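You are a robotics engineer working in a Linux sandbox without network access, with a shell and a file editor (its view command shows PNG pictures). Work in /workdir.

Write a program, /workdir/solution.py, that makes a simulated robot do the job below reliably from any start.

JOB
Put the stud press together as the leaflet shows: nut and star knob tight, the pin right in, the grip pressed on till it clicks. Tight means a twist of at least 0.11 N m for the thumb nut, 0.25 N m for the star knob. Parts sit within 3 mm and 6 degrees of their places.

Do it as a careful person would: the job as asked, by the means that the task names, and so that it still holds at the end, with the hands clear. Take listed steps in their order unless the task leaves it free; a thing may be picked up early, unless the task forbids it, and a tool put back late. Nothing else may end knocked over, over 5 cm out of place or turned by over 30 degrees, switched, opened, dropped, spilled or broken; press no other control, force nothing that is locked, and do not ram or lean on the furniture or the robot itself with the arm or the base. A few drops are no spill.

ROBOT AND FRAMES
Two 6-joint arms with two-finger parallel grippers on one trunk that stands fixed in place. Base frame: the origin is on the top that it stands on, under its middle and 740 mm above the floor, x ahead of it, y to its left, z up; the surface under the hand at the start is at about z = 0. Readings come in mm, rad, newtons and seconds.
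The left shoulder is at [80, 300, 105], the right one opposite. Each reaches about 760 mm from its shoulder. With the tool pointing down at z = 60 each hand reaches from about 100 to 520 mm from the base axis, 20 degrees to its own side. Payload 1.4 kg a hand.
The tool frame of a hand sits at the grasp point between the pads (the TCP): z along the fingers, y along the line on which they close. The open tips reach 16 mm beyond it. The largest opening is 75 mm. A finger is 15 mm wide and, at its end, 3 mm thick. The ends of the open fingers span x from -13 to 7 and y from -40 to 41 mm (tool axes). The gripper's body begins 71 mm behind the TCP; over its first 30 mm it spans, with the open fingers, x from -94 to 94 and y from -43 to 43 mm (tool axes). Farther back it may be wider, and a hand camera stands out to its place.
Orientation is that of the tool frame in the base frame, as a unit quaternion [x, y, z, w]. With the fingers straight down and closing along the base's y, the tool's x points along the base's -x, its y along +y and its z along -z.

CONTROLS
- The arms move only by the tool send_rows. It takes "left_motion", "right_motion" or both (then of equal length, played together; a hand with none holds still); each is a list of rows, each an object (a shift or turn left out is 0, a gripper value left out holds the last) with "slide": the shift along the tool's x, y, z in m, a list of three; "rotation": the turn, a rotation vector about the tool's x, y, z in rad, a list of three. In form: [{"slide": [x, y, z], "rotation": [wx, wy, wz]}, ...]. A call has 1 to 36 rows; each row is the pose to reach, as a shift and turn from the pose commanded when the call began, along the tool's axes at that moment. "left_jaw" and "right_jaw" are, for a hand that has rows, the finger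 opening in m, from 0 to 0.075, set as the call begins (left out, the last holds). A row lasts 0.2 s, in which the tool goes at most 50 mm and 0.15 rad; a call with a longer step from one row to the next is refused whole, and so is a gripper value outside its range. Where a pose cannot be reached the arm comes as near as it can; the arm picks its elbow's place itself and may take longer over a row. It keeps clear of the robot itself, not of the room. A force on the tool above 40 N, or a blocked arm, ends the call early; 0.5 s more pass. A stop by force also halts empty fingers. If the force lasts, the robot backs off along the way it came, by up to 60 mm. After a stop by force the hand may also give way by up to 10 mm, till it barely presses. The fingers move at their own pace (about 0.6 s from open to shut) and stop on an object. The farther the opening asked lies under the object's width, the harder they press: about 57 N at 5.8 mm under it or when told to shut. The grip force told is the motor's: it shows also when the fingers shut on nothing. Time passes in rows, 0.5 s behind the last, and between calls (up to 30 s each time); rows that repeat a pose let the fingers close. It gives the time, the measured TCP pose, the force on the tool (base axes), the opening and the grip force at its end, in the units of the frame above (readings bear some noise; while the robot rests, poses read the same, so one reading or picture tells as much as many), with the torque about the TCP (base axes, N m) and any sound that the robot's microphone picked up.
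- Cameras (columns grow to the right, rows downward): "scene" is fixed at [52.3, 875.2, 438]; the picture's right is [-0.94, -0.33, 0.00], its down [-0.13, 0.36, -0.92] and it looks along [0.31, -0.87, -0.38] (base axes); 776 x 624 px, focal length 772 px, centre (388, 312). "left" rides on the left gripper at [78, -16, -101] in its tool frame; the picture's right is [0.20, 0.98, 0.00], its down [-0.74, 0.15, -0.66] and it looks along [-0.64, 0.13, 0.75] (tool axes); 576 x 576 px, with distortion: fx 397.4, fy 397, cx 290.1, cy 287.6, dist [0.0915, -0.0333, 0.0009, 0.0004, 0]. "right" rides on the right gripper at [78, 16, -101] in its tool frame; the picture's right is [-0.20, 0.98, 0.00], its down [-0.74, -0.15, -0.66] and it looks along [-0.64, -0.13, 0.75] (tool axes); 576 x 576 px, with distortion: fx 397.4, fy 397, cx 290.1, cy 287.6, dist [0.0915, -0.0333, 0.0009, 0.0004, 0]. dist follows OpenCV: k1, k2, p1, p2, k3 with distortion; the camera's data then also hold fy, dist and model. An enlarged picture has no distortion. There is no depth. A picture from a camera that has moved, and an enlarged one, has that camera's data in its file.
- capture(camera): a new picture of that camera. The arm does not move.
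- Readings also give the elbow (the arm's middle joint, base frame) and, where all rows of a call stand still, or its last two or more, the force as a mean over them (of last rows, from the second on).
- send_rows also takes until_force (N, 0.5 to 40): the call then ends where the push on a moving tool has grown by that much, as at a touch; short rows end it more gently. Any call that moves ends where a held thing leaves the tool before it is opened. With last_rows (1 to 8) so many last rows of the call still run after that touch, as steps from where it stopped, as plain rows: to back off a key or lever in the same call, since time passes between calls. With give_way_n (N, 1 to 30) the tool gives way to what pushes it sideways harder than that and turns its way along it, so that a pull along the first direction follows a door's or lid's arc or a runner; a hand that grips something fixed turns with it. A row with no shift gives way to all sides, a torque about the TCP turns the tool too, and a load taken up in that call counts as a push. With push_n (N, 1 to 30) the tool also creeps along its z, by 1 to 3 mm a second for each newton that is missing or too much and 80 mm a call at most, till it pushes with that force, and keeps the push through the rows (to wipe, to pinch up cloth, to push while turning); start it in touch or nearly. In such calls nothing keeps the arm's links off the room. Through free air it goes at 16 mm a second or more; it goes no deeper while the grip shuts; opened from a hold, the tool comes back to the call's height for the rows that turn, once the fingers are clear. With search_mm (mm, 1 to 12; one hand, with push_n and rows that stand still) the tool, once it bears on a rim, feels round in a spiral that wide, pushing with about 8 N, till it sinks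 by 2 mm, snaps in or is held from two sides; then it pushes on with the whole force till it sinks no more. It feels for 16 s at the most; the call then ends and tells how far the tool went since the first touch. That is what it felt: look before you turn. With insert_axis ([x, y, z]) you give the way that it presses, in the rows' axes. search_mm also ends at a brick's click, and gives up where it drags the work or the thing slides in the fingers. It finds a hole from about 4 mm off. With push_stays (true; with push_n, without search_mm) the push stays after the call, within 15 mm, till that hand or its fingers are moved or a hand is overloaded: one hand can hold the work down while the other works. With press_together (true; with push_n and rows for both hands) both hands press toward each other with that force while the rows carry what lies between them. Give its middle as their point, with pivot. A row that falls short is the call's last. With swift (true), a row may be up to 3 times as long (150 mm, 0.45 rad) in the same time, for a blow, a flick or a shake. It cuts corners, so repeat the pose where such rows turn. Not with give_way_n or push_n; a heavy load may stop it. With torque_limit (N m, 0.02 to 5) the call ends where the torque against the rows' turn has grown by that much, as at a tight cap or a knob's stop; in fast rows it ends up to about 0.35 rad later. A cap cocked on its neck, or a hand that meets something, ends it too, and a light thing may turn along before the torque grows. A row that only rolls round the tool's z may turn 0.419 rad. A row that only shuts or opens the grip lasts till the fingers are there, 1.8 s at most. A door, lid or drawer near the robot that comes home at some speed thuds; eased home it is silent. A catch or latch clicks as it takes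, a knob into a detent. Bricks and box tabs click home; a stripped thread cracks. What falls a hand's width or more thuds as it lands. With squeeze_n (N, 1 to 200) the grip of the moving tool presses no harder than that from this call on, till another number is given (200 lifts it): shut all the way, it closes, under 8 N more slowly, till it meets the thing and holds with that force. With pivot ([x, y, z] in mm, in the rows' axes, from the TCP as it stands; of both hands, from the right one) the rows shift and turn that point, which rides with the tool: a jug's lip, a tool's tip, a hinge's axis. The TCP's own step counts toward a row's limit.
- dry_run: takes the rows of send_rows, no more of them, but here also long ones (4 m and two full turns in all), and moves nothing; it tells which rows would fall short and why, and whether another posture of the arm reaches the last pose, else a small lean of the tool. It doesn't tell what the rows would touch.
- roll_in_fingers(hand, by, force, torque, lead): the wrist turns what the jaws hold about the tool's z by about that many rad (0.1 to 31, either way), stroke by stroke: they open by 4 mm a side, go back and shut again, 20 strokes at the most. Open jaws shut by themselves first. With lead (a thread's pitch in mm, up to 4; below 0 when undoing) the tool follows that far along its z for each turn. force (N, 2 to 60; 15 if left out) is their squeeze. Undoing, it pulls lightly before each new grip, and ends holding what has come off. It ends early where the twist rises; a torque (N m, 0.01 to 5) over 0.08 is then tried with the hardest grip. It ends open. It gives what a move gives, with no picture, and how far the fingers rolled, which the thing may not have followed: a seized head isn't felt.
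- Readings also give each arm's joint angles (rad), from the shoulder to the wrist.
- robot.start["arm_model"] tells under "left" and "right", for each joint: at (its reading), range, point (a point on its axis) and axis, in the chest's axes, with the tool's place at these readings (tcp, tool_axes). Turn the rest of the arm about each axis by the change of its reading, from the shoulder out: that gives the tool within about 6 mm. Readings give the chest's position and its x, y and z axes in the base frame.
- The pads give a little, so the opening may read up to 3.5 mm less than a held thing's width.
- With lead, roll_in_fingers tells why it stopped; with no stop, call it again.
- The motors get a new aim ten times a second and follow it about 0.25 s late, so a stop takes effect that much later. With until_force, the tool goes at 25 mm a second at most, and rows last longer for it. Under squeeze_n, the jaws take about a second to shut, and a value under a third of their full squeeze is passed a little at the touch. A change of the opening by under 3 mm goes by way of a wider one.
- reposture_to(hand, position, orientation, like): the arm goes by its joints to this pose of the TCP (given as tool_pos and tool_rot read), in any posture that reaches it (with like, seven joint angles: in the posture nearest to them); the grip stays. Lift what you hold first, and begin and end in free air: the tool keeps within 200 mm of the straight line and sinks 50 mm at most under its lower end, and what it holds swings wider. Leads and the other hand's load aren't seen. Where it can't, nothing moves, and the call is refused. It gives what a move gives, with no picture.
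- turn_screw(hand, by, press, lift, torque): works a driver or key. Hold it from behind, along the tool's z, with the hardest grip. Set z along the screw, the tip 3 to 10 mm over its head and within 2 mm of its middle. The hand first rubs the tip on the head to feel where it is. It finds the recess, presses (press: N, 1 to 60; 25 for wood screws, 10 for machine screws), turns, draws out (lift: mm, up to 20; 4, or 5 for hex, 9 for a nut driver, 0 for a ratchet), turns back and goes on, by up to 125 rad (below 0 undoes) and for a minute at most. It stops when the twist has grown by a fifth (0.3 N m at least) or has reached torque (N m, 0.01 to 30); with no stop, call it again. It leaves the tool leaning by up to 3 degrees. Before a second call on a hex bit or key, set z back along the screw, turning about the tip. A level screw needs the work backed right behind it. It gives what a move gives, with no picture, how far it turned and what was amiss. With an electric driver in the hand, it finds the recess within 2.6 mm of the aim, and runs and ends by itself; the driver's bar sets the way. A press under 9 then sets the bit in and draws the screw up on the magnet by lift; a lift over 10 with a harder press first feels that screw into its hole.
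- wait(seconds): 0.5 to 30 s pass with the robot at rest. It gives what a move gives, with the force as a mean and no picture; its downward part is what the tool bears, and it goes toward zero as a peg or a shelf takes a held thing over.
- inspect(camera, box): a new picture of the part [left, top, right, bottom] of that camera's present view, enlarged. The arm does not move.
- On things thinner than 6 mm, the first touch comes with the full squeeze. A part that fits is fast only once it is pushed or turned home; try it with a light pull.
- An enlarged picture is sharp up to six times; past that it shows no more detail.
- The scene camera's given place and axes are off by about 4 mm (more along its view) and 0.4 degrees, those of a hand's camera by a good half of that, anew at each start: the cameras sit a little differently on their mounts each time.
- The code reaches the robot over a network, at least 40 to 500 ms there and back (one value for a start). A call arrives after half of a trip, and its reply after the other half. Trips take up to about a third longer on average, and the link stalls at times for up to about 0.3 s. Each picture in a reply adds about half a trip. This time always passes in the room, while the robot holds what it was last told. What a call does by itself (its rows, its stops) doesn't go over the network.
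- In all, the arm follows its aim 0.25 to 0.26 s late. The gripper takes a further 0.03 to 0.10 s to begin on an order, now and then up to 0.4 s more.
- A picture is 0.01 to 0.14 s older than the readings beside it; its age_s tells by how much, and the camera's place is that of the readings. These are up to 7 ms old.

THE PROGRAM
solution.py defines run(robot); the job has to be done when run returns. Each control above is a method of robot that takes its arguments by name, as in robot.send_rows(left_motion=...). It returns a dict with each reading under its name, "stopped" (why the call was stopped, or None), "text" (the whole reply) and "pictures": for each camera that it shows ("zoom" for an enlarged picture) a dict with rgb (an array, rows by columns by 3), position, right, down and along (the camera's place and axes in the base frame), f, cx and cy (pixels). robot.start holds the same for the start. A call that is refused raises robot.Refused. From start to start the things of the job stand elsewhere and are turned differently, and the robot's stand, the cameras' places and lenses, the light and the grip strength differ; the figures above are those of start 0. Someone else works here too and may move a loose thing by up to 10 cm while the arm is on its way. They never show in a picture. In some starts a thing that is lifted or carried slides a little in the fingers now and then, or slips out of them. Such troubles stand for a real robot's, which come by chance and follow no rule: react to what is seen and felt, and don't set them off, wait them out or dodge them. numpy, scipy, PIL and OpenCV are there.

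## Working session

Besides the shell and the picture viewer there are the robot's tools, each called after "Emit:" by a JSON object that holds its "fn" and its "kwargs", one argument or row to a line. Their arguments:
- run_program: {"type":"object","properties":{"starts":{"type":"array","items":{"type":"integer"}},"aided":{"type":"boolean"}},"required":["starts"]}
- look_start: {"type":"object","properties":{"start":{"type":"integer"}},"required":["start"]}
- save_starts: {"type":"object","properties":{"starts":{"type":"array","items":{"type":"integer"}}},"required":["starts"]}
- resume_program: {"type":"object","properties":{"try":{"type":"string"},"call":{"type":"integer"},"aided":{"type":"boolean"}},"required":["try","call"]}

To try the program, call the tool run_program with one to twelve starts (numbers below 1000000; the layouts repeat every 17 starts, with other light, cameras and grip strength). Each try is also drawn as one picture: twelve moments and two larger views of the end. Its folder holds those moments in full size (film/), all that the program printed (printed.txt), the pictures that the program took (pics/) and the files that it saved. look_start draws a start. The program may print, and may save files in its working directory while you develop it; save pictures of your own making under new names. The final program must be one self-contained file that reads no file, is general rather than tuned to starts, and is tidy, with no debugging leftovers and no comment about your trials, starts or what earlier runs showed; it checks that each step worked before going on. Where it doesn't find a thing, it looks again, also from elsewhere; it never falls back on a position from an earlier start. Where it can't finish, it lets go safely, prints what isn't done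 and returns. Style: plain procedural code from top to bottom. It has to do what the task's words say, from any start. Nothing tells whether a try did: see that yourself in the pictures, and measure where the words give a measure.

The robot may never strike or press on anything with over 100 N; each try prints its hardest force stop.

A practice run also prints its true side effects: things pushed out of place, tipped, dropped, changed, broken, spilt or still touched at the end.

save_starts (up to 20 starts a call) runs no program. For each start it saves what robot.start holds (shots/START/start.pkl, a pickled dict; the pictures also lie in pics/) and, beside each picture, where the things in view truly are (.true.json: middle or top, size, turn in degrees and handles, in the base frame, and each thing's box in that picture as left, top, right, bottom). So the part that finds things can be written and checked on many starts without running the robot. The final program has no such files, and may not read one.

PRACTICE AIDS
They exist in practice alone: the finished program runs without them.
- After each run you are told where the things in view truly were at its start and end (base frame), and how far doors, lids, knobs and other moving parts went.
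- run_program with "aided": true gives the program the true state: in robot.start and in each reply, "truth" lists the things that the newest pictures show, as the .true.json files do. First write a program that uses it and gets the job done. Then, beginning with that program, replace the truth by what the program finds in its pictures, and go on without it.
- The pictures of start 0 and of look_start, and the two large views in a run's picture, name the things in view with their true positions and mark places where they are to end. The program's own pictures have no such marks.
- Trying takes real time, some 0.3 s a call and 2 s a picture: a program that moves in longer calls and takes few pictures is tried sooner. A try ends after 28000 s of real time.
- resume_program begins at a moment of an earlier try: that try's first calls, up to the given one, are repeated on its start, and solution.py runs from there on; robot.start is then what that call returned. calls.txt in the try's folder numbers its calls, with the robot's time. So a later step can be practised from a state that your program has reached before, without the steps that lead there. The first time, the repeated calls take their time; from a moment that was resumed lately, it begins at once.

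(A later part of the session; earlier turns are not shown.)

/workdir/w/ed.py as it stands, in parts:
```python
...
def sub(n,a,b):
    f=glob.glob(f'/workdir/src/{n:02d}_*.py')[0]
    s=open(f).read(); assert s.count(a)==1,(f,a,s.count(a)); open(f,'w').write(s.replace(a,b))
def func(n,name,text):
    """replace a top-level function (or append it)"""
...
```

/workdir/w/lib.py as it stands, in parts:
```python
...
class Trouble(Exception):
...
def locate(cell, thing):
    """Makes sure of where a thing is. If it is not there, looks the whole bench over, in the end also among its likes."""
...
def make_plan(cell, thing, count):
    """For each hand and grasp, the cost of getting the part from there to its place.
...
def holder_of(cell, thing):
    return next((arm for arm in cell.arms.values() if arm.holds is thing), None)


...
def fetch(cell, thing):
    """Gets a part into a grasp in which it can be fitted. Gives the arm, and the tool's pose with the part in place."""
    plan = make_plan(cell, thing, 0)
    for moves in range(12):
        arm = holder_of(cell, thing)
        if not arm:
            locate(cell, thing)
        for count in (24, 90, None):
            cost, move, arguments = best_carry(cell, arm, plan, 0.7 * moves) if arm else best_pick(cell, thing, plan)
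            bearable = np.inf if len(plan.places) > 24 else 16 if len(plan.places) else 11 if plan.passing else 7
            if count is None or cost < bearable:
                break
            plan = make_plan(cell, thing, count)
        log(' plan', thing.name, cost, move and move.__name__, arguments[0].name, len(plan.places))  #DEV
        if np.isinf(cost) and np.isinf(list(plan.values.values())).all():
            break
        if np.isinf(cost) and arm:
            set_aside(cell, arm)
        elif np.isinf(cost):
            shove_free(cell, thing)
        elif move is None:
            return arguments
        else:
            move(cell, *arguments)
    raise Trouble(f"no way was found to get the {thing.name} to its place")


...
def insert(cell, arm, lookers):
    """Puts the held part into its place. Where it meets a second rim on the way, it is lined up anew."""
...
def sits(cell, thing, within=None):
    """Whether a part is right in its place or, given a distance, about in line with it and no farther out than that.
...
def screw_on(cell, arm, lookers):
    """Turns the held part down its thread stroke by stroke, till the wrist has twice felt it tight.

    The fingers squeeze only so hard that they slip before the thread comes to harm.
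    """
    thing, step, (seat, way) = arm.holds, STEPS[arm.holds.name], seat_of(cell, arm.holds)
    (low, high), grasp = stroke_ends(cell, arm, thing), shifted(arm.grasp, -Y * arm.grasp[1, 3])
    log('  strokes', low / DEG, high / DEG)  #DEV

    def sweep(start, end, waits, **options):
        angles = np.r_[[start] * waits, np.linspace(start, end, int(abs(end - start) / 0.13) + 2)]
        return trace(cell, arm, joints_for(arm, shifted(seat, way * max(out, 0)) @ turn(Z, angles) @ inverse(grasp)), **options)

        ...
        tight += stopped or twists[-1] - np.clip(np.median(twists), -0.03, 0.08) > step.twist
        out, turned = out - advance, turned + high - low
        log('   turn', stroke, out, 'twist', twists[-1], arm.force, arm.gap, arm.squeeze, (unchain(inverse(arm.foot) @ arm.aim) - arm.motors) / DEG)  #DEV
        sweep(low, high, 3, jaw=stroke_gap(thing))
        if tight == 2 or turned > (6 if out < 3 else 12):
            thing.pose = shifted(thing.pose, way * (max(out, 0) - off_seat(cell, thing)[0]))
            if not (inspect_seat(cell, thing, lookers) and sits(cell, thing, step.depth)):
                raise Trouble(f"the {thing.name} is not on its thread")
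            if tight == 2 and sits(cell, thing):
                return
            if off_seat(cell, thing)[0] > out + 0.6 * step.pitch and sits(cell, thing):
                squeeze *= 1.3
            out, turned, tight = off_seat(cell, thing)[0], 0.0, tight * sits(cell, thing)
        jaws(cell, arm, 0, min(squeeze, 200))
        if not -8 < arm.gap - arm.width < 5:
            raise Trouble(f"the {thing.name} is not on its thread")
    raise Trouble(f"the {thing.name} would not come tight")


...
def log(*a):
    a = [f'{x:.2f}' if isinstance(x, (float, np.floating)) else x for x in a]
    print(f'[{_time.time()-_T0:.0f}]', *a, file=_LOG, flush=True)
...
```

```bash
cd /workdir && cat src/08_travel.py; cat w/mock.py | head -150
```

```text
# ---------------------------------------------------------------- keeping clear of things

JOINT_LEVER = np.array([400, 400, 300, 220, 170, 90])
MOST_DROOP = 40.0


def placed_balls(frames, balls):
    centres = apply(frames, balls[:, :3])
    return np.concatenate([centres, np.broadcast_to(balls[:, 3:], centres.shape[:-1] + (1,))], axis=-1)


def hand_pieces(cell, arm, tool, gap):
    """The hand as (shape, pose): its two fingers, its body and its camera."""
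    half = np.multiply.outer(gap, Y / 2)
    return [(cell.shapes["finger"], tool @ pose(half)), (cell.shapes["thumb"], tool @ pose(-half)),
            (cell.shapes["palm"], tool), (cell.shapes["camera"], tool @ arm.mount)]


def arm_balls(cell, arm, joints, gap, load=None):
    """Balls that cover the forearm, the wrist, the hand and its load, (shape, grasp), for each row of joints."""
    tool, points = true_chain(arm, joints)
    pieces = hand_pieces(cell, arm, tool, gap) + ([(load[0], tool @ load[1])] if load else [])
    elbow, wrist, centre = points[:, 1], points[:, 2], points[:, 3]
    outward = (tool[:, :3, :3] @ rot(-joints[:, 5:] * Z))[:, :, 0]
    links = [(elbow + (wrist - elbow) * share, 58 - 12 * share) for share in np.linspace(0, 1, 7)]
    links += [(centre - 35 * outward, 40), (centre - 62 * outward, 42), ((centre + wrist) / 2 - 45 * outward, 48)]
    links = np.stack([np.c_[place, np.full(len(joints), radius)] for place, radius in links], axis=1)
    return np.concatenate([placed_balls(frames, shape.balls) for shape, frames in pieces] + [links], axis=1)


def load_of(arm):
    return (arm.holds.shape, arm.grasp) if arm.holds else None


def standing_things(cell, without=()):
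    """The things whose places are known and that no hand holds."""
    without = [*without, *(arm.holds.name for arm in cell.arms.values() if arm.holds)]
    return [thing for thing in cell.things.values() if thing.pose is not None and thing.name not in without]


def new_space(points, balls, walls):
    """Points, balls and the planes of walls to keep clear of, the balls sorted by size."""
    sizes = np.digitize(balls[:, 3], [5, 12, 22, 32, 43, 50, 60])
    return Record(tree=cKDTree(points), planes=np.r_[[(0, 0, -1, 0)], walls],
                  balls=[(balls[sizes == size, 3].max(), cKDTree(balls[sizes == size, :3])) for size in np.unique(sizes)])


def stand_balls(cell, arm):
    """Balls that cover the robot's mast, the arms' feet and the plates under them."""
    balls = [(0, 0, z, np.interp(z, [30, 70, 100, 430, 500], [58, 40, 30, 30, 59])) for z in range(0, 800, 20)]
    for each in cell.arms.values():
        balls += [(*apply(each.foot, [0, 0, z]), 58 if each is arm else 78) for z in (20, 60, 100)]
        balls += [(*apply(each.foot, [x, y, 28]), 42) for x in (-20, 18) for y in range(-80, 81, 20)]
    return balls


def surroundings(cell, arm, without=(), alone=False, postures=()):
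    """What an arm has to keep clear of; alone, the other arm is taken to be parked unless it has to stay."""
    points = np.concatenate([cell.clutter] + [apply(thing.pose, thing.shape.skin) for thing in standing_things(cell, without)])
    other = cell.arms[OTHER[arm.name]]
    joints = PARK if alone and not other.stays else other.joints
    load = load_of(other) if other.holds and other.holds.name not in without else None
    balls = arm_balls(cell, other, np.array([joints, *other.booked, *postures]), other.gap, load)
    return new_space(points, np.r_[balls.reshape(-1, 4), stand_balls(cell, arm)], cell.walls)


def ball_clearance(space, balls, reach=22.0):
    """For each row of balls, how far they all are from the bench and the surroundings, up to the reach."""
    radii = balls[0, :, 3]
    result = np.full(len(balls), reach)
    for plane in space.planes:
        result = np.minimum(result, -(balls[..., :3] @ plane[:3] + plane[3] + radii).max(axis=1))
    for low, high in ((20, 60), (8, 20), (0, 8)):
        rows, columns = np.nonzero((result > -8)[:, None] & (radii > low) & (radii <= high))
        centres = balls[rows, columns, :3]
        away = space.tree.query(centres, distance_upper_bound=high + reach)[0]
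        for radius, tree in space.balls:
            away = np.minimum(away, tree.query(centres, distance_upper_bound=radius + high + reach)[0] - radius)
        np.minimum.at(result, rows, away - radii[columns])
    return result


def clearance(cell, space, arm, joints, gap, load=None):
    """For each row of joints, how far the arm is from the surroundings, and its hand from its own upper arm.

    The wrist also has to keep away from the turret's axis, where the turret would swing round, and the arm from
    postures at which the robot has balked.
    """
    joints = np.atleast_2d(joints)
    balls, points = arm_balls(cell, arm, joints, gap, load), true_chain(arm, joints)[1]
    upper, ways = unit(points[:, 1:2] - points[:, :1]), balls[:, :-10, :3] - points[:, :1]
    ways = ways - upper * np.clip(np.sum(ways * upper, axis=-1, keepdims=True), 0, UPPER_ARM)
    wrist_out = chain(joints * (np.arange(6) > 0))[1][:, 3, 0]
    from_balked = cdist(joints * JOINT_LEVER, arm.balked * JOINT_LEVER).min(axis=1, initial=np.inf)
    return np.min([ball_clearance(space, balls), (norm(ways) - balls[:, :-10, 3]).min(axis=1) - 50,
                   wrist_out - 26, 0.3 * from_balked - 20], axis=0)


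def find_route(cell, arm, goal, gap):
    """Joint readings to go through to the goal, with room to spare wherever its ends allow; None if there are none.

    A tree of clear ways is grown from each end till the two meet.
    """
    space, load, weight = surroundings(cell, arm), load_of(arm), arm.holds.weight if arm.holds else 0.0
    ends = np.array([arm.joints, goal])
    at_ends, places = clearance(cell, space, arm, ends, gap, load), true_chain(arm, ends)[0][:, :3, 3]

    def grow(tree, target, margin):
        path = tree[np.argmin(norm(([path[-1] for path in tree] - target) * JOINT_LEVER))]
        way = np.linspace(path[-1], target, int(norm((target - path[-1]) * JOINT_LEVER) / 11) + 3)
        gone = cdist(true_chain(arm, way)[0][:, :3, 3], places)
        wanted = np.minimum((at_ends - 1.5 + 0.12 * np.maximum(gone - 15, 0)).min(axis=1), margin)
        free = clearance(cell, space, arm, way, gap, load) > wanted
        free &= droop(way, weight) < max(MOST_DROOP, *droop(ends, weight)) + 4
        tree.append([*path, target if free.all() else way[int(0.8 * free.argmin())]])
        return free.all()

    trees = [[ends[0]]], [[ends[1]]]
    for count, scatter, margin in ((40, 0.6, 18), (100, 1.2, 15), (200, 1.6, 11), (400, 1.6, 7)):
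        vias = ends[0] + (ends[1] - ends[0]) * np.clip(RANDOM.uniform(-0.5, 1.5, (count, 1)), 0, 1)
        vias += scatter * RANDOM.uniform(0.1, 1, (count, 1)) * RANDOM.normal(
            [0, -0.3, -0.1, 0.1, 0, 0], [0.15, 0.25, 0.3, 0.3, 0.3, 0.5], (count, 6))
        for k, via in enumerate([ends[0], *np.clip(vias, JOINT_LOW + 0.03, JOINT_HIGH - 0.03)]):
            one, two = trees[k % 2], trees[1 - k % 2]
            grow(one, via, margin)
            if grow(two, one[-1][-1], margin):
                stops, route, at = trees[0][-1] + trees[1][-1][-2::-1], [], 0
                while at < len(stops) - 1:
                    at = next(to for to in range(len(stops) - 1, at, -1) if to == at + 1 or grow([[stops[at]]], stops[to], 16))
                    route.append(stops[at])
                return route
    return None


def travel(cell, arm, goal, gap=None, route=None):
    """Takes the arm to these joint readings by a clear way; an empty hand opens to the gap as it goes."""
    route = find_route(cell, arm, goal, max(arm.gap, gap or 0)) if route is None else route
    if route is None:
        raise Trouble(f"the {arm.name} arm has no clear way")
    for corner in route:
        swing(cell, arm, corner, jaw=None if gap is None or abs(gap - arm.gap) < 1.5 else gap)
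        arm.came.append(corner)


def park(cell, arm):
    """Takes an arm out of the way, unless it has to stay where it is."""
    if not arm.stays and norm(arm.joints - PARK) > 0.1:
        travel(cell, arm, PARK)


def retreat(cell, arm):
    """Takes an arm back to where it last stood in free air; an empty hand opens a little first."""
    free = true_chain(arm, arm.came[-1])[0]
    if not arm.stays and norm((free - arm.tool)[:3, 3]) > 5:
        if not arm.holds:
            let_go(cell, arm, arm.gap + 7)
        if norm((free - arm.tool)[:3, 3]) < 130:
            slide(cell, arm, free)
        else:
            swing(cell, arm, arm.came[-1])
"""python mock.py layout [slip probability] [seed]: the control flow with a perfect robot and no real vision"""
import os; os.environ['OPENBLAS_NUM_THREADS']='1'
from mk import *
import lib, inspect as I
R=np.random.default_rng(int(sys.argv[3]) if len(sys.argv)>3 else 0); P=float(sys.argv[2]) if len(sys.argv)>2 else 0
class Mock:
    Refused=RuntimeError
    def __init__(s,cell,start): s.cell=cell; s.start=start; s.gap={h:4. for h in HANDS}; s.n=0; s.t=0; s.pics=0
    def reply(s):
        r={'stopped':None,'text':'','t':s.t,'pictures':{}}
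        for h,a in s.cell.arms.items():
            T=told_pose(a,a.meant); r.update({h+'_tool_pos':T[:3,3],h+'_tool_rot':Rotation.from_matrix(T[:3,:3]).as_quat(),h+'_ft_force':[0,0,0],h+'_torque':[0,0,0],h+'_finger_gap':s.gap[h],h+'_grip_force':0})
        return r
    def wait(s,seconds): return s.reply()
    def send_rows(s,**k):
        s.n+=1; h='left' if 'left_motion' in k else 'right'; rows=k[h+'_motion']; s.t+=.2*len(rows)+.8
        assert 1<=len(rows)<=36
        T=np.r_[[np.eye(4)],pose(1000*np.array([r['slide'] for r in rows]),rot(np.array([r['rotation'] for r in rows])))]; d=inverse(T[:-1])@T[1:]
        assert norm(d[:,:3,3]).max()<50 and norm(rotvec(d)).max()<.15,(norm(d[:,:3,3]),norm(rotvec(d)))
        fr={}; f=sys._getframe()
        while f: fr.setdefault(f.f_code.co_name,f.f_locals); f=f.f_back
        if h+'_jaw' in k:
            s.gap[h]=k[h+'_jaw']*1000
            if s.gap[h]==0: s.gap[h]=(fr['take_hold']['width'] if 'take_hold' in fr else s.cell.arms[h].width)-1
        a=s.cell.arms[h]
        if a.holds and R.random()<P: s.gap[h]=0.; print('MOCK slip in',[n for n in fr][1:7])
        r=s.reply()
        if 'screw_on' in fr and fr['screw_on'].get('out',9)<0: r[h+'_torque']=[0,0,.6]
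        if a.holds and a.holds.name=='grip' and off_seat(s.cell,a.holds)[0]<.5: r['text']='heard: snap'
        return r
    def pic(s,h):
        s.pics+=1; s.t+=.5; a=s.cell.arms[h]; C=told_pose(a,a.meant)@a.mount
        return dict(s.start['pictures'][h],position=C[:3,3],right=C[:3,0],down=C[:3,1],along=C[:3,2])
    def capture(s,camera): return {'pictures':{camera:s.pic(camera)}}
    def inspect(s,camera,box): assert min(box)>=0 and max(box)<=576; return {'pictures':{'zoom':s.pic(camera)}}
def fake_search(cell,views,*a):
    for t in cell.things.values():
        if t.pose is None: t.pose=np.eye(4); t.pose=free_places(cell,t,30)[0]; t.checked=False
for s in map(int,sys.argv[1].split(',')):
    cell=getcell(s); cell.things['base'].fitted=cell.things['base'].checked=True
    t=cell.things['spring']
    if t.pose[2,2]<0: t.pose=t.pose@pose([0,0,26])@turn(X,np.pi)
    cell.robot=m=Mock(cell,pickle.load(open(f'/workdir/shots/{s}/start.pkl','rb')))
    def quiet(*a):
        if a[0].strip() in os.environ.get('SHOW','TROUBLE').split(','): log(*a)
    lib.__dict__.update(PLAN=['base',*STEPS],resumed=lambda r:cell,snapshot=lambda *a:None,log=quiet,search=fake_search,
        fit_shape=lambda shape,place,*a:place if len(a)<4 else a[3],edge_match=lambda *a:(.8,100))
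    take_readings(cell,m.reply()); t0=time.time(); lib.run(m)
    print('LAYOUT',s,'unfitted',[n for n in STEPS if not cell.things[n].fitted],'calls',m.n,'pics',m.pics,'t',int(m.t),'cpu',int(time.time()-t0),flush=True)
```

```bash
cd /workdir && cat w/ed.py && python3 - <<'E'
import sys; sys.path.insert(0,'w')
from ed import *
sub(12,'''    plan = make_plan(cell, thing, 0)
    for moves in range(12):
        arm = holder_of(cell, thing)
        if not arm:
            locate(cell, thing)
''','''    plan = None
    for moves in range(12):
        arm = holder_of(cell, thing)
        if not arm:
            locate(cell, thing)
        plan = plan or make_plan(cell, thing, 0)
''')
E
grep -n "Record\b" src/01*.py | head -3; grep -n "STOP\|TROUBLE\|straight\|SOUND" runs/027_start*/log.txt | grep -v "torque" | cut -c1-200
```

```text
import glob
def sub(n,a,b):
    f=glob.glob(f'/workdir/src/{n:02d}_*.py')[0]
    s=open(f).read(); assert s.count(a)==1,(f,a,s.count(a)); open(f,'w').write(s.replace(a,b))
def func(n,name,text):
    """replace a top-level function (or append it)"""
    import re
    f=glob.glob(f'/workdir/src/{n:02d}_*.py')[0]; s=open(f).read()
    m=re.search(r'^def '+name+r'\(.*?(?=\n\n\n\S|\Z)',s,re.S|re.M); text=text.strip('\n')
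    if m is None: s=s.rstrip('\n')+'\n\n\n'+text
    elif text: s=s[:m.start()]+text+s[m.end():]
    else: s=s[:m.start()].rstrip('\n')+s[m.end():]
    open(f,'w').write(s.rstrip('\n')+'\n')
7:from types import SimpleNamespace as Record
runs/027_start100/log.txt:767:[2166] SOUND 975 heard: snap
runs/027_start100/log.txt:789:[2247]   straight -0.61 -3.72 [0.0] right 1.36
runs/027_start100/log.txt:821:[2319]   straight -0.22 -1.12 [] right 1.26
runs/027_start85/log.txt:712:[1938] SOUND 850 heard: snap
runs/027_start85/log.txt:734:[2009]   straight -0.21 -2.22 [0.0] left 0.18
runs/027_start85/log.txt:766:[2095]   straight -0.06 -1.54 [0.0] left 0.20
runs/027_start85/log.txt:773:[2106] TROUBLE the grip is no longer where it was
runs/027_start85/log.txt:803:[2198]   straight -0.05 -0.58 [] left 0.18
runs/027_start88/log.txt:489:[1502] TROUBLE the spring does not sit right
runs/027_start88/log.txt:805:[2253] SOUND 992 heard: snap
runs/027_start88/log.txt:827:[2318]   straight 0.16 -2.67 [0.0] right 1.73
runs/027_start88/log.txt:860:[2395]   straight -0.02 -2.93 [0.0] right 1.86
runs/027_start91/log.txt:701:[2169] SOUND 953 heard: snap
runs/027_start91/log.txt:723:[2238]   straight -0.02 -1.30 [] left 1.77
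runs/027_start93/log.txt:273:[979] TROUBLE the knob is no longer where it was
runs/027_start93/log.txt:713:[2164] SOUND 975 heard: snap
runs/027_start93/log.txt:735:[2231]   straight -0.45 -3.64 [0.0] left 0.18
runs/027_start93/log.txt:766:[2308]   straight -0.61 0.90 [] left 0.18
runs/027_start97/log.txt:395:[1236] STOP left stopped in row 8 (left hand): the force on the tool passed its limit at 40 N (the readings are from after the stop); the commanded pose is now the measure
runs/027_start97/log.txt:396:[1236] TROUBLE the left arm fell short: stopped in row 8 (left hand): the force on the tool passed its limit at 40 N (the readings are from after the stop); the commanded 
runs/027_start97/log.txt:750:[2153] SOUND 974 heard: snap
runs/027_start97/log.txt:772:[2220]   straight 0.79 3.14 [0.0] right 1.60
runs/027_start97/log.txt:805:[2292]   straight 1.15 0.89 [] right 1.61
runs/027_start98/log.txt:396:[1347] TROUBLE the spring is no longer where it was
runs/027_start98/log.txt:700:[2261] SOUND 975 heard: snap
runs/027_start98/log.txt:723:[2328]   straight -0.55 -6.93 [0.0] left 0.87
runs/027_start98/log.txt:754:[2405]   straight -0.60 -2.62 [0.0] left 0.97
runs/027_start99/log.txt:562:[1618] SOUND 739 heard: thud
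runs/027_start99/log.txt:563:[1618] TROUBLE the pin slipped out of the fingers
runs/027_start99/log.txt:564:[1620] STOP left stopped in row 1 (left hand): the held thing left the tool; the commanded pose is now the measured one [ 0.9 -0.3 -0.9] 
runs/027_start99/log.txt:565:[1620] TROUBLE the left arm fell short: stopped in row 1 (left hand): the held thing left the tool; the commanded pose is now the measured one
```

```bash
cd /workdir && sed -n 355,440p runs/027_start97/log.txt | cut -c1-230; grep -n "passed its limit" runs/027_start97/replies.txt | cut -c1-900
```

```text
[1118]    turn 8 4.49 twist 0.05 [-0.94  1.94  0.04] 35.90 26.10 [-0.1  -0.23  0.25 -0.07  0.02  0.84]
[1124]    turn 9 4.10 twist 0.02 [-1.46  2.74  0.12] 36.20 26.80 [ 0.15 -0.14  0.02 -0.26  0.27  1.24]
[1132]    turn 10 3.71 twist 0.04 [-3.01  2.76 -0.15] 36.20 26.30 [-0.04 -0.47  0.51 -0.4   0.35  0.38]
[1138]    turn 11 3.32 twist 0.08 [-2.28  2.17  0.02] 36.70 26.70 [-0.03  0.59 -1.27  0.66  0.04  0.91]
[1145]    turn 12 2.93 twist -0.01 [ 1.52 -0.72  1.69] 36.70 25.10 [ 0.1   0.15 -0.18  0.06  0.53  0.91]
[1149]    anchor left 0.00 0.00 [0. 0. 0.]
[1149]    anchor left 0.85 287.40 [ 0.32  0.8  -1.47]
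[1150]    anchor right 0.74 12.93 [ 1.26 -2.97 -2.08]
[1151]    anchor right 0.87 259.83 [ 0.31 -0.42 -0.07]
[1151]   seated knob match 0.70 [2.97 0.61 0.35] [ 0.04 -0.61  2.97 -0.26  0.23 37.79]
[1151]       pic 54
[1157]    turn 13 2.58 twist 0.01 [-0.97  1.49  0.24] 37.00 27.30 [ 0.05  0.23 -0.57  0.23  0.52  0.83]
[1163]    turn 14 2.19 twist 0.01 [-0.71  1.11 -0.02] 36.50 26.60 [ 0.02  0.3  -0.63  0.11  0.31  0.97]
[1170]    turn 15 1.80 twist 0.02 [ 1.37 -0.15  2.07] 36.60 24.10 [ 0.12  0.04 -0.   -0.01  0.53  0.92]
[1179]    turn 16 1.41 twist 0.08 [-3.48  3.59 -0.44] 35.90 26.40 [ 0.08 -0.31  0.34 -0.86  0.5   0.21]
[1182]    anchor left 0.00 0.00 [0. 0. 0.]
[1183]    anchor left 0.84 283.84 [ 0.2   0.76 -1.35]
[1183]    anchor right 0.73 12.92 [ 1.35 -3.21 -2.24]
[1184]    anchor right 0.86 252.64 [ 0.31 -0.41 -0.11]
[1185]   seated knob match 0.70 [1.37 0.47 0.17] [ 0.07 -0.47  1.37 -0.11  0.14 23.76]
[1185]       pic 55
[1191]    turn 17 0.98 twist 0.08 [-2.14  3.16  0.2 ] 35.80 26.40 [-0.01 -0.62  1.09 -0.84  0.56  0.21]
[1199]    turn 18 0.59 twist 0.08 [-2.59  3.17  0.15] 35.50 26.50 [ 0.19 -0.01  0.23 -0.65  0.46  0.91]
[1207]    turn 19 0.21 twist -0.01 [-1.03  2.12 -0.13] 35.80 26.20 [ 0.04 -0.16  0.27  0.    0.57  1.36]
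[1214] STOP left stopped in row 13 (left hand): the torque grew by the amount asked; the commanded pose is now the measured one [ 1.4 -0.6  1.3] 
[1214]    turn 20 -0.18 twist -0.08 [ 1.4 -0.6  1.3] 35.50 24.20 [ 0.  0. -0.  0. -0.  0.]
[1219]    anchor left 0.00 0.00 [0. 0. 0.]
[1220]    anchor left 0.70 265.22 [ 0.82  1.82 -1.36]
[1220]    anchor right 0.67 11.27 [ 1.49 -3.44 -2.41]
[1221]    anchor right 0.81 257.64 [0.31 0.97 0.58]
[1221]   seated knob match 0.63 [-0.27  1.05  0.68] [-0.13 -1.04 -0.27  0.55  0.49 50.85]
[1221]       pic 56
[1225] STOP left stopped in row 4 (left hand): the torque grew by the amount asked; the commanded pose is now the measured one [-1.1  0.3 -0.8] 
[1225]    turn 21 -0.66 twist 0.01 [-1.1  0.3 -0.8] 35.50 23.40 [0. 0. 0. 0. 0. 0.]
[1230]    anchor left 0.00 0.00 [0. 0. 0.]
[1231]    anchor left 0.73 271.14 [ 0.5   1.39 -1.26]
[1231]    anchor right 0.90 17.33 [ 0.52 -0.28 -0.22]
[1232]    anchor right 0.82 269.08 [0.32 0.98 0.57]
[1233]   seated knob match 0.64 [-0.15  1.23  0.5 ] [ -0.22  -1.21  -0.15   0.52   0.44 117.57]
[1233]       pic 57
[1236] STOP left stopped in row 8 (left hand): the force on the tool passed its limit at 40 N (the readings are from after the stop); the commanded pose is now the measured one [-14.56  26.09  -3.9 ] 
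[1236] TROUBLE the left arm fell short: stopped in row 8 (left hand): the force on the tool passed its limit at 40 N (the readings are from after the stop); the commanded pose is now the measured one
[1240] SNAP before knob call 575 t 1438.70 cpu 166.09
[1250]    anchor right 0.74 244.09 [-0.13  0.67 -1.16]
[1251]    anchor right 0.67 451.65 [ 2.09 -0.41 -1.94]
[1251]    anchor right 0.74 443.81 [ 1.05 -0.17 -1.79]
[1253]   again head 0.72 [-0.25 -0.11  1.   -0.02  0.07  1.04]
[1253]       pic 58
[1268]  close knob 2 match 0.66 0.00 [ 0.15  1.19 -0.85 -0.01  0.01  1.5 ] [344.74 -62.97 144.87]
[1268]       pic 59
[1278]     settle [ 1.25 -1.34 -2.43] [ 0.27 -0.    0.16]
[1278]     settle [-0.61 -0.25 -0.89] [-0.14  0.04 -0.15]
[1280]     settle [ 2.35  0.13 -2.63] [0.02 0.26 0.11]
[1280]     settle [0.21 0.51 0.18] [0.02 0.26 0.12]
[1291]   strokes -92.00 20.00
[1292] STOP left stopped in row 4 (left hand): the torque grew by the amount asked; the commanded pose is now the measured one [-1.4  1.8 -3.1] 
[1292]    turn 0 -1.64 twist -0.18 [-1.4  1.8 -3.1] 36.40 23.90 [0. 0. 0. 0. 0. 0.]
[1300] STOP left stopped in row 4 (left hand): the torque grew by the amount asked; the commanded pose is now the measured one [ 0.5 -0.8  0. ] 
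[1300]    turn 1 -2.03 twist -0.06 [ 0.5 -0.8  0. ] 35.00 26.00 [ 0.  0.  0.  0. -0.  0.]
[1307]    anchor left 0.00 0.00 [0. 0. 0.]
[1307]    anchor left 0.83 248.40 [ 0.28  0.64 -1.56]
[1308]    anchor right 0.00 0.00 [0. 0. 0.]
[1309]    anchor right 0.87 302.99 [ 0.23  0.01 -0.67]
[1310]   seated knob match 0.72 [0.36 0.44 0.26] [-0.16 -0.42  0.36 -0.06  0.27 41.62]
[1310]       pic 60
[1315]    anchor left 0.00 0.00 [0. 0. 0.]
[1315]    anchor left 0.77 280.83 [-0.56 -1.34 -1.52]
[1316]    anchor right 0.00 0.00 [0. 0. 0.]
[1316]    anchor right 0.87 297.43 [ 0.24  0.03 -0.5 ]
[1317]   seated knob match 0.68 [0.23 0.67 0.96] [-0.34 -0.57  0.23 -0.53  0.83 41.46]
[1317]       pic 61
[1319] SNAP before spring call 611 t 1538.40 cpu 182.79
[1333]    anchor right 0.71 452.06 [ 0.21  0.57 -1.45]
[1333]    anchor right 0.73 455.18 [ 0.41 -0.1  -1.19]
[1334]    anchor right 0.71 136.21 [ 1.55 -0.66 -2.32]
[1334]   again head 0.75 [-0.29  0.1   0.5  -0.09 -0.04  0.98]
[1334]       pic 62
[1344]  close spring 2 match 0.91 0.00 [  0.21  -0.21   0.98   0.     0.01 -41.44] [ 327.02 -286.07    0.38]
[1344]       pic 63
[1345]  plan spring 1.73 pick_up right 0
[1351]     settle [ 0.06  1.24 -0.34] [-0.01  0.27  0.06]
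[1352]   hover spring right match 0.93 352.54 [ 0.65  0.14  0.01  0.    0.   -0.18]
[1352]       pic 64
[1353]     settle [-0.13  0.33 -1.  ] [ 0.27  0.36 -0.13]
[1354]     settle [0.   0.61 0.  ] [ 0.05  0.04 -0.14]
[1357]   shut 17.30 of 18.40 54.80 [ 0.68 -0.12  0.89  0.06 -0.18  0.03]
10146:stopped in row 8 (left hand): the force on the tool passed its limit at 40 N (the readings are from after the stop); the commanded pose is now the measured one
```

```bash
cd /workdir && sed -n 760,780p runs/027_start85/log.txt | cut -c1-200; sed -n 822,900p runs/027_start88/log.txt | grep -v 'anchor' | cut -c1-160
```

```text
[2073]       pic 121
[2090]    anchor right 0.81 403.57 [-0.26  0.34 -0.23]
[2090]    anchor right 0.71 46.18 [-0.06  1.09 -4.45]
[2091]    anchor right 0.59 405.85 [ 0.79  0.15 -0.73]
[2093]   again lever 0.38 [ 0.47 -2.22 -0.15  0.73  1.14 -0.66]
[2093]       pic 122
[2095]   straight -0.06 -1.54 [0.0] left 0.20
[2102]     settle [ 0.11  1.1  -2.3 ] [ 0.6   0.21 -0.88]
[2103]     settle [ 1.3   1.74 -2.03] [0.41 0.36 0.01]
[2103]     settle [ 1.47  1.07 -1.08] [ 0.15  0.27 -0.03]
[2104]     settle [1.53 1.54 0.53] [-0.15 -0.11  0.26]
[2106]   hover grip left match 0.33 130.56 [-1.09 -1.11  0.   -0.    0.    0.17]
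[2106]       pic 123
[2106] TROUBLE the grip is no longer where it was
[2108] SNAP before grip call 929 t 2305.40 cpu 338.04
[2128]    anchor right 0.81 445.40 [-0.88  0.27 -0.51]
[2128]    anchor right 0.77 28.43 [ 0.02  0.49 -0.11]
[2128]    anchor right 0.66 187.62 [ 0.78  0.31 -2.84]
[2129]   again lever 0.61 [ 0.38  0.05  1.38  4.28  1.75 -0.37]
[2129]       pic 124
[2140]  close grip 2 match 0.71 0.00 [-0.17  0.64 -7.08  3.55 -4.15  1.04] [333.25 -33.86 205.06]
[2317]   again lever 0.57 [ 0.83  0.46  1.13  3.97 -1.21 -1.18]
[2317]       pic 128
[2318]   straight 0.16 -2.67 [0.0] right 1.73
[2320]     settle [-0.74  1.3  -1.36] [-0.03  0.28 -0.16]
[2321]     settle [0.28 1.25 1.16] [-0.16  0.01  0.15]
[2322]     settle [ 0.34 -0.71  0.94] [-0.16  0.05  0.07]
[2323]   hover grip right match 0.73 181.34 [-0.92 -0.27  0.    0.    0.   -0.58]
[2323]       pic 129
[2324]     settle [ 1.04 -1.21 -0.5 ] [ 0.25 -0.39  0.22]
[2325]     settle [ 0.35 -0.76  1.34] [ 0.03 -0.33 -0.05]
[2325]     settle [ 0.16 -0.37  0.41] [-0.    0.18  0.05]
[2328]   shut 20.90 of 21.40 54.10 [ 0.21 -0.3   1.02  0.03 -0.34 -0.07]
[2330]     settle [ 0.11  0.4  -1.26] [0.01 0.28 0.32]
[2331]     settle [ 0.06  0.35 -1.13] [0.05 0.29 0.22]
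[2333]     settle [-0.7   0.12 -1.1 ] [ 0.06  0.38 -0.17]
[2333]    led [0.11 0.34 1.77]
[2345]    lever 0.80 [-0.8   0.23  0.68  0.17  0.01  0.19]
[2347]   pressed 0.85 [-0.37  1.27  0.64] True
[2347]       pic 130
[2360]   pressed 0.85 [0.53 0.77 0.61] True
[2360]       pic 131
[2380]   again head 0.68 [ 0.88  1.04  0.34 -0.19  0.44 -0.02]
[2380]       pic 132
[2394]   again lever 0.64 [ 0.02  0.14  0.24  1.4  -1.25 -1.47]
[2394]       pic 133
[2395]   straight -0.02 -2.93 [0.0] right 1.86
[2402]     settle [ 0.69  1.26 -0.63] [-0.4   0.01  0.2 ]
[2403]     settle [0.62 0.61 0.76] [ 0.02 -0.13 -0.01]
[2404]   hover grip right match 0.60 183.67 [-0.36 -4.99 -0.    0.   -0.   -0.1 ]
[2404]       pic 134
[2405]     settle [ 0.26 -0.26 -0.65] [ 0.41  0.12 -0.21]
[2409]   shut 20.90 of 21.40 53.70 [ 0.4   0.55 -0.32 -0.42 -0.14  0.24]
[2411]     settle [-0.26 -0.33  1.05] [0.21 0.15 0.34]
[2413]     settle [-0.32 -0.21  0.95] [0.06 0.13 0.3 ]
[2416]     settle [-1.47  0.11  0.9 ] [ 0.25 -0.13  0.01]
[2416]    led [ 0.52  0.92 -0.46]
[2432]    lever 0.71 [-0.6  -1.52 -2.    1.16  0.04  1.78]
[2433]   pressed 0.84 [0.09 0.49 1.63] True
[2433]       pic 135
[2446]   pressed 0.81 [0.84 1.01 1.07] True
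[2446]       pic 136
```

```bash
cd /workdir && sed -n 9985,10200p runs/027_start97/replies.txt | grep -v "^right_\|^chest\|elbow\|^$" | cut -c1-260 | head -120; grep -n "57[0-5]" runs/027_start97/calls.txt | head; ls runs/027_start97 | grep "05[67]"
```

```text
left_tool_pos: [346.6, -63.3, 173.4]
left_tool_rot: [-0.065, 0.958, 0.014, 0.28]
left_ft_force: [0.9, -2.3, 1.3]
left_mean force: [1.36, -2.5, 1.65]
left_torque: [0.22, 0.07, -0.02]
left_finger_gap: 36.1
left_grip_force: 26.6
left_joint angles: [1.004, 0.67, 0.0, 0.747, 1.454, 2.075, 1.07]
left joints allow a turn about the tool's z of: [0.349, -0.873]
# 563 send_rows {'left_motion': 19, 'torque_limit': 0.42} 
t: 1416.5
left_tool_pos: [348.5, -62.5, 172.9]
left_tool_rot: [0.024, 0.959, -0.01, 0.281]
left_ft_force: [-1.1, 0.3, -0.8]
left_torque: [0.32, 0.0, 0.01]
left_finger_gap: 35.5
left_grip_force: 23.4
left_joint angles: [0.99, 0.576, 0.0, 0.915, 1.286, 2.019, 0.855]
left joints allow a turn about the tool's z of: [2.967, -1.047]
stopped in row 4 (left hand): the torque grew by the amount asked; the commanded pose is now the measured one
# 564 send_rows {'left_motion': 36, 'left_jaw': 0.0468} 
t: 1424.2
left_tool_pos: [346.0, -60.6, 176.0]
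left_tool_rot: [-0.006, 0.961, 0.0, 0.277]
left_ft_force: [-2.3, 3.9, -3.0]
left_torque: [-0.05, -0.05, -0.04]
left_finger_gap: 46.4
left_grip_force: 0.0
left_joint angles: [0.995, 0.604, 0.0, 0.853, 1.358, 2.037, 0.929]
left joints allow a turn about the tool's z of: [3.142, -1.047]
# 565 send_rows {'left_motion': 3, 'left_jaw': 0.0468} 
t: 1425.4
left_tool_pos: [346.4, -62.6, 176.9]
left_tool_rot: [-0.066, 0.958, 0.015, 0.279]
left_ft_force: [0.1, 0.6, -0.7]
left_mean force: [-1.63, 4.05, -2.47]
left_torque: [0.0, 0.01, -0.02]
left_finger_gap: 46.4
left_grip_force: 0.0
left_joint angles: [1.004, 0.682, 0.0, 0.71, 1.482, 2.077, 1.072]
left joints allow a turn about the tool's z of: [0.175, -0.873]
# 566 inspect {'camera': 'left', 'box': [148, 115, 417, 384]} 
2.16 times; it has an f, cx and cy of its own
# 567 inspect {'camera': 'right', 'box': [85, 57, 294, 265]} 
2.81 times; it has an f, cx and cy of its own
# 568 send_rows {'left_motion': 3} 
t: 1428.9
left_tool_pos: [346.9, -62.1, 176.8]
left_tool_rot: [-0.07, 0.957, 0.016, 0.28]
left_ft_force: [0.0, -0.2, -0.2]
left_mean force: [0.29, -0.35, -0.05]
left_torque: [0.0, 0.01, -0.03]
left_finger_gap: 46.4
left_grip_force: 0.0
left_joint angles: [1.002, 0.682, 0.0, 0.71, 1.482, 2.077, 1.077]
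left joints allow a turn about the tool's z of: [0.175, -0.873]
# 569 send_rows {'left_motion': 3, 'squeeze_n': 200.0, 'left_jaw': 0.0464} 
t: 1430.2
left_tool_pos: [346.9, -62.1, 176.8]
left_tool_rot: [-0.07, 0.957, 0.016, 0.28]
left_ft_force: [0.3, -0.7, 1.4]
left_mean force: [0.16, -0.35, 0.41]
left_torque: [0.02, 0.0, 0.0]
left_finger_gap: 46.4
left_grip_force: 0.0
left_joint angles: [1.002, 0.682, 0.0, 0.712, 1.482, 2.077, 1.077]
left joints allow a turn about the tool's z of: [0.175, -0.873]
# 570 send_rows {'left_motion': 8} 
t: 1432.3
left_tool_pos: [344.1, -69.5, 197.2]
left_tool_rot: [-0.021, 0.954, 0.013, 0.298]
left_ft_force: [-1.5, 3.3, -2.3]
left_mean force: [-14.56, 26.09, -3.9]
left_torque: [0.07, 0.03, 0.0]
left_finger_gap: 43.4
left_grip_force: 0.1
left_joint angles: [1.028, 0.744, 0.0, 0.524, 1.567, 2.103, 0.99]
left joints allow a turn about the tool's z of: [0.0, -1.047]
stops so far: 1, the hardest at 40 N
stopped in row 8 (left hand): the force on the tool passed its limit at 40 N (the readings are from after the stop); the commanded pose is now the measured one
# 571 wait {'seconds': 0.5} 
t: 1433.4
left_tool_pos: [345.2, -70.6, 199.0]
left_tool_rot: [-0.027, 0.953, 0.009, 0.301]
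left_ft_force: [-1.9, 3.1, -3.0]
left_mean force: [-2.25, 4.12, -2.26]
left_torque: [0.05, -0.01, -0.01]
left_finger_gap: 43.4
left_grip_force: 0.0
left_joint angles: [1.028, 0.744, 0.0, 0.518, 1.564, 2.101, 0.998]
stops so far: 1, the hardest at 40 N
# 572 send_rows {'left_motion': 4} 
t: 1434.7
left_tool_pos: [347.4, -75.1, 199.7]
left_tool_rot: [-0.038, 0.951, 0.002, 0.306]
left_ft_force: [0.0, 1.2, 0.5]
left_mean force: [0.1, 0.25, 1.6]
left_torque: [-0.01, 0.03, 0.01]
left_finger_gap: 43.3
left_grip_force: 0.0
left_joint angles: [1.03, 0.754, 0.0, 0.501, 1.557, 2.108, 1.018]
left joints allow a turn about the tool's z of: [0.0, -0.873]
stops so far: 1, the hardest at 40 N
# 573 send_rows {'left_motion': 3, 'squeeze_n': 200.0, 'left_jaw': 0.0504} 
t: 1435.9
left_tool_pos: [347.7, -71.7, 200.2]
left_tool_rot: [-0.035, 0.952, 0.008, 0.306]
left_ft_force: [-1.5, 2.6, -0.7]
left_mean force: [-1.03, 2.24, 0.35]
left_torque: [-0.04, -0.03, -0.03]
254:254 570.2 s send_rows
255:255 572.3 s send_rows
256:256 575.5 s send_rows
570:570 1432.3 s send_rows
571:571 1433.4 s wait
572:572 1434.7 s send_rows
573:573 1435.9 s send_rows
574:574 1437.6 s send_rows
575:575 1438.7 s wait
623:623 1575.3 s send_rows
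056.pkl
056_seated_knob.jpg
057.pkl
057_seated_knob.jpg
```

```bash
cd /workdir && grep -n "plan = plan or" src/12_handling.py; python3 - <<'E'
import sys; sys.path.insert(0,'w')
from ed import *
sub(13,'''            if tight == 2 and sits(cell, thing):
                return
''','''            if tight == 2 and sits(cell, thing):
                sweep(high, 0.0, 0)
                return
''')
sub(13,'''    The fingers squeeze only so hard that they slip before the thread comes to harm.
''','''    The fingers squeeze only so hard that they slip before the thread comes to harm. They end open, turned as they came.
''')
E
cat build.py; grep -n "JOINT_LOW\|JOINT_HIGH" src/02_arm.py
```

```text
181:        plan = plan or make_plan(cell, thing, 0)
"""python build.py [dev|final] [extra files...]: joins src/*.py into solution.py (and w/lib.py for offline use)."""
import glob,sys,re
mode=sys.argv[1] if len(sys.argv)>1 else 'lib'
text='\n\n'.join(open(f).read() for f in sorted(glob.glob('/workdir/src/*.py')))
dev=text+'\n\n'+open('/workdir/w/devlog.py').read()
open('/workdir/w/lib.py','w').write(dev)
if mode=='dev':
    open('/workdir/solution.py','w').write(dev+''.join('\n\n'+open(f).read() for f in sys.argv[2:]))
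if mode=='final':
    open('/workdir/solution.py','w').write(''.join(l.replace('#FINAL ','') for l in text.splitlines(True) if '#DEV' not in l))
5:JOINT_LOW = np.array([-2.4, -1.536, 0.12, -1.295, -1.45, -2.059])
6:JOINT_HIGH = np.array([2.4, 2.059, 2.814, 1.776, 1.45, 2.059])
85:    return np.minimum(joints - JOINT_LOW, JOINT_HIGH - joints).min(axis=-1)
```

```bash
cd /workdir && python3 - <<'E'
import sys; sys.path.insert(0,'w')
from ed import *
func(14,'attempt','''
def attempt(cell, action, *arguments, tries=1):
    """Tells whether an action went through in so many tries. No failure may keep the hands from letting go safely."""
    for _ in range(tries):
        try:
            action(cell, *arguments)
            return True
        except Exception as trouble:
            print(f"{type(trouble).__name__}: {trouble}")
            log('TROUBLE', trouble, '' if isinstance(trouble, Trouble) else __import__('traceback').format_exc())  #DEV
    return False
''')
E
python3 build.py dev w/plan.py; cat w/plan.py; cd w; (timeout 560 python3 mock.py 4 0.03 1 > /tmp/m1.txt 2>&1 &) ; timeout 560 python3 mock.py 14 0.03 2 > /tmp/m2.txt 2>&1; sleep 5; tail -30 /tmp/m1.txt /tmp/m2.txt 2>/dev/null | cut -c1-200 || true; for f in /tmp/m1.txt /tmp/m2.txt; do grep -v '^Trouble' $f | cut -c1-180 | tail -30; done
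```

```text
PLAN=['base',*STEPS]
PATIENCE=4
MOCK slip in ['send', 'trace', 'line_up', 'insert', 'fetch_and_insert', 'fit_part']
[7] TROUBLE the die slipped out of the fingers 
MOCK slip in ['send', 'trace', 'slide', 'feed_in', 'insert', 'fetch_and_insert']
[43] TROUBLE the head slipped out of the fingers 
MOCK slip in ['send', 'trace', 'slide', 'feed_in', 'insert', 'fetch_and_insert']
[51] TROUBLE the head slipped out of the fingers 
MOCK slip in ['send', 'trace', 'swing', 'travel', 'bring_to_press', 'fetch_and_insert']
[67] TROUBLE the knob slipped out of the fingers 
MOCK slip in ['send', 'trace', 'line_up', 'insert', 'fetch_and_insert', 'fit_grip']
[170] TROUBLE the grip slipped out of the fingers 
MOCK slip in ['send', 'trace', 'line_up', 'insert', 'fetch_and_insert', 'fit_grip']
[197] TROUBLE the grip slipped out of the fingers 
MOCK slip in ['send', 'trace', 'slide', 'pick_up', 'fetch', 'fit_ram']
[41] TROUBLE the ram slipped out of the fingers 
MOCK slip in ['send', 'trace', 'feed_in', 'insert', 'fit_ram', 'attempt']
[57] TROUBLE the ram slipped out of the fingers 
MOCK slip in ['send', 'trace', 'slide', 'settle', 'pick_up', 'fetch']
[61] TROUBLE the ram slipped out of the fingers 
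MOCK slip in ['send', 'trace', 'swing', 'travel', 'bring_to_press', 'fit_ram']
[75] TROUBLE the ram slipped out of the fingers 
MOCK slip in ['send', 'trace', 'slide', 'feed_in', 'insert', 'fetch_and_insert']
[110] TROUBLE the lever slipped out of the fingers 
MOCK slip in ['send', 'trace', 'slide', 'feed_in', 'insert', 'fetch_and_insert']
[171] TROUBLE the grip slipped out of the fingers 
The press is put together.
LAYOUT 14 unfitted [] calls 948 pics 501 t 3360 cpu 200
```

```bash
cd /workdir && sleep 20; tail -2 /tmp/m1.txt; grep -c Traceback /tmp/m1.txt /tmp/m2.txt; cat w/devlog.py | head -70
```

```text
The press is put together.
LAYOUT 4 unfitted [] calls 1081 pics 539 t 3707 cpu 236
/tmp/m1.txt:0
/tmp/m2.txt:0
import os as _os, time as _time, pickle as _pickle
np.set_printoptions(precision=2, suppress=True, linewidth=220)
_LOG = open('log.txt', 'w') if '/runs/' in _os.getcwd() else None
_T0 = _time.time()
def log(*a):
    a = [f'{x:.2f}' if isinstance(x, (float, np.floating)) else x for x in a]
    print(f'[{_time.time()-_T0:.0f}]', *a, file=_LOG, flush=True)
def overlay(view, items, screens=(), crop=None, size=480, col=(0,255,255)):
    im = view.rgb[..., ::-1].copy(); o=np.zeros(2); k=size/im.shape[0]
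    if crop is not None:
        px=project(view,crop); h=np.ptp(px,axis=0).max()/2+10; c=(px.min(0)+px.max(0))/2; o=c-h; k=size/(2*h)
    else: o=o-.5+.5/k
    im=cv2.warpAffine(im,np.array([[k,0,-o[0]*k],[0,k,-o[1]*k]]),(size,size),flags=cv2.INTER_CUBIC)
    im=(255*(im/255)**.75).astype(np.uint8)
    for shape,place in items:
        e,out=seen_edges(view,shape,place,[s for s in list(screens)+list(items) if s[1] is not place])
        for p in np.round((project(view,apply(place,e[:,:3]))-o)*k).astype(int):
            if 0<=p[0]<size and 0<=p[1]<size: im[p[1]:p[1]+2,p[0]:p[0]+2]=col
    return im[::-1,::-1].copy() if view.camera!='scene' else im
_N=[0]
def show(cell, tag, sights, thing, place):
    if _LOG is None or not sights: return
    _N[0]+=1; ims=[]
    for view,screens in sights:
        items=[(thing.shape,place)]
        if tag in('grasp','seated') and thing.name in STEPS:
            h=cell.things[STEPS[thing.name].host]
            if h.pose is not None: items.append((h.shape,h.pose))
        ims.append(overlay(view,items,screens,size=576))
    cv2.imwrite(f'{_N[0]:03d}_{tag}_{thing.name}.jpg',np.hstack(ims)); log('      pic',_N[0])
    vs=[]
    for v,s in sights:
        w=Record(**v.__dict__); w.shades=w.colours=None; w.rgb=cv2.imencode('.png',v.rgb)[1]
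        names={id(x):n for n,x in cell.shapes.items()}; w.screens=[(names[id(a)],b) for a,b in s]; vs.append(w)
    _pickle.dump((thing.name,thing.pose,place,vs),open(f'{_N[0]:03d}.pkl','wb'))
class Counted:
    def __init__(s, robot, n=0): s.r=robot; s.n=n; s.start=robot.start; s.Refused=robot.Refused; s.t=0; s.f=open('replies.txt','w')
    def __getattr__(s, name):
        f=getattr(s.r,name)
        def call(**k):
            s.n+=1; r=f(**k); s.t=r.get('t',s.t)
            print('#',s.n,name,{a:(len(b) if 'motion' in a else b) for a,b in k.items()},'\n'+r['text'],file=s.f,flush=True)
            for l in r['text'].splitlines():
                if any(w in l.lower() for w in ('sound','heard','click','thud','crack','microphone')): log('SOUND',s.n,l)
            return r
        return call
def keep(cell, tag, views):
    robot,cell.robot=cell.robot,None
    _pickle.dump((cell,views,None,{}),open(f'{tag}.pkl','wb')); cell.robot=robot
def snapshot(cell, tag):
    robot=cell.robot; r=robot.wait(seconds=0.5); cell.robot=None
    _pickle.dump((robot.n,cell),open(f'snap_{robot.n}.pkl','wb')); cell.robot=robot
    open('/workdir/w/snaps.txt','a').write(f"{_os.getcwd()}/snap_{robot.n}.pkl {r['t']} {sum(r['left_tool_pos'])+sum(r['right_tool_pos'])}\n")
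    log('SNAP',tag,'call',robot.n,'t',r['t'],'cpu',_time.process_time())
    if tag in HOOKS: HOOKS.pop(tag)(cell)
HOOKS={}
def resumed(robot):
    S=robot.start
    if S['t']<1: return None
    rows=[l.split() for l in open('/workdir/w/snaps.txt')]
    f=min(rows,key=lambda r:abs(float(r[1])-S['t'])+abs(float(r[2])-sum(S['left_tool_pos'])-sum(S['right_tool_pos'])))
    n,cell=_pickle.load(open(f[0],'rb')); log('RESUMED',f,S['t']); cell.robot=Counted(robot,n)
    cell.shapes.update(press_shapes())
    for t in cell.things.values(): t.grasps=possible_grasps(cell.shapes,t.name); t.pairs=None; t.shape=cell.shapes[t.name]
    take_readings(cell,S)
    for a in cell.arms.values(): a.__dict__.setdefault('balked',np.zeros((0,6)))
    for t in cell.things.values():
        t.__dict__.setdefault('handled',False); t.failures=0
    return cell
def record(arm):
```

Emit:
{"fn": "resume_program", "kwargs": {
  "try": "027_start99",
  "call": 747
}}

```text
start 99: the program ran to its end; ended at 2619 s after 258 calls; force stops 0; side effects: none; picture: runs/028_start99/film.png
truly, at the start (base frame, mm): lower die middle [270.0, 163.0, 37.0], turned -84.0 degrees; edge guide middle [273.0, -175.0, 10.0], turned 2.0 degrees; press head middle [449.0, -277.0, 48.0], turned 149.0 degrees; return spring middle [455.0, -191.0, 13.0], turned -113.0 degrees; press ram middle [275.0, 118.0, 58.0], turned -84.0 degrees; press lever middle [180.0, -281.0, 16.0], turned 11.0 degrees; pivot pin middle [369.0, 46.0, 22.0], turned 149.0 degrees; thumb nut middle [116.0, 95.0, 12.0], turned -30.0 degrees; star knob middle [155.0, 38.0, 13.0], turned 149.0 degrees; lever grip middle [235.0, -260.0, 23.0], turned 11.0 degrees; letter s type middle [375.0, 433.0, 24.0], turned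 -90.0 degrees; type stick middle [375.0, 475.0, 9.0], turned -90.0 degrees; letter l type middle [280.0, 475.0, 24.0], turned -90.0 degrees; lever rest middle [206.0, -266.0, 9.0], turned -79.0 degrees; parts block middle [275.0, 118.0, 18.0], turned -84.0 degrees; type stick middle [280.0, 475.0, 9.0], turned -90.0 degrees
truly, at the end (base frame, mm): lower die middle [350.0, -98.0, 25.0], turned -18.0 degrees; edge guide middle [350.0, -56.0, 34.0], turned -91.0 degrees; press head middle [348.0, -52.0, 153.0], turned -92.0 degrees; return spring middle [347.0, -98.0, 158.0], turned -129.0 degrees; press ram middle [347.0, -98.0, 125.0], turned -95.0 degrees; press lever middle [406.0, -347.0, 7.0], turned 15.0 degrees; pivot pin middle [191.0, -27.0, 6.0], turned 84.0 degrees; thumb nut middle [350.0, -53.0, 40.0], turned -88.0 degrees; star knob middle [349.0, -12.0, 158.0], turned -121.0 degrees; lever grip middle [235.0, -260.0, 23.0], turned 11.0 degrees; lever rest middle [206.0, -266.0, 9.0], turned -79.0 degrees; parts block middle [275.0, 117.0, 18.0], turned -84.0 degrees; type stick middle [280.0, 475.0, 9.0], turned -90.0 degrees; letter z type middle [280.0, 517.0, 24.0], turned -90.0 degrees; figure four type middle [375.0, 475.0, 24.0], turned 90.0 degrees; type stick middle [375.0, 475.0, 9.0], turned -90.0 degrees
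Trouble: the pin cannot be reached
Trouble: the pin cannot be reached
Trouble: the pin slipped out of the fingers
Trouble: the right arm fell short: stopped in row 1 (right hand): the held thing left the tool; the commanded pose is now the measured one
Trouble: no way was found to get the pin to its place
Not done: the lever in its fork, the pin right in, the grip clicked on.
```

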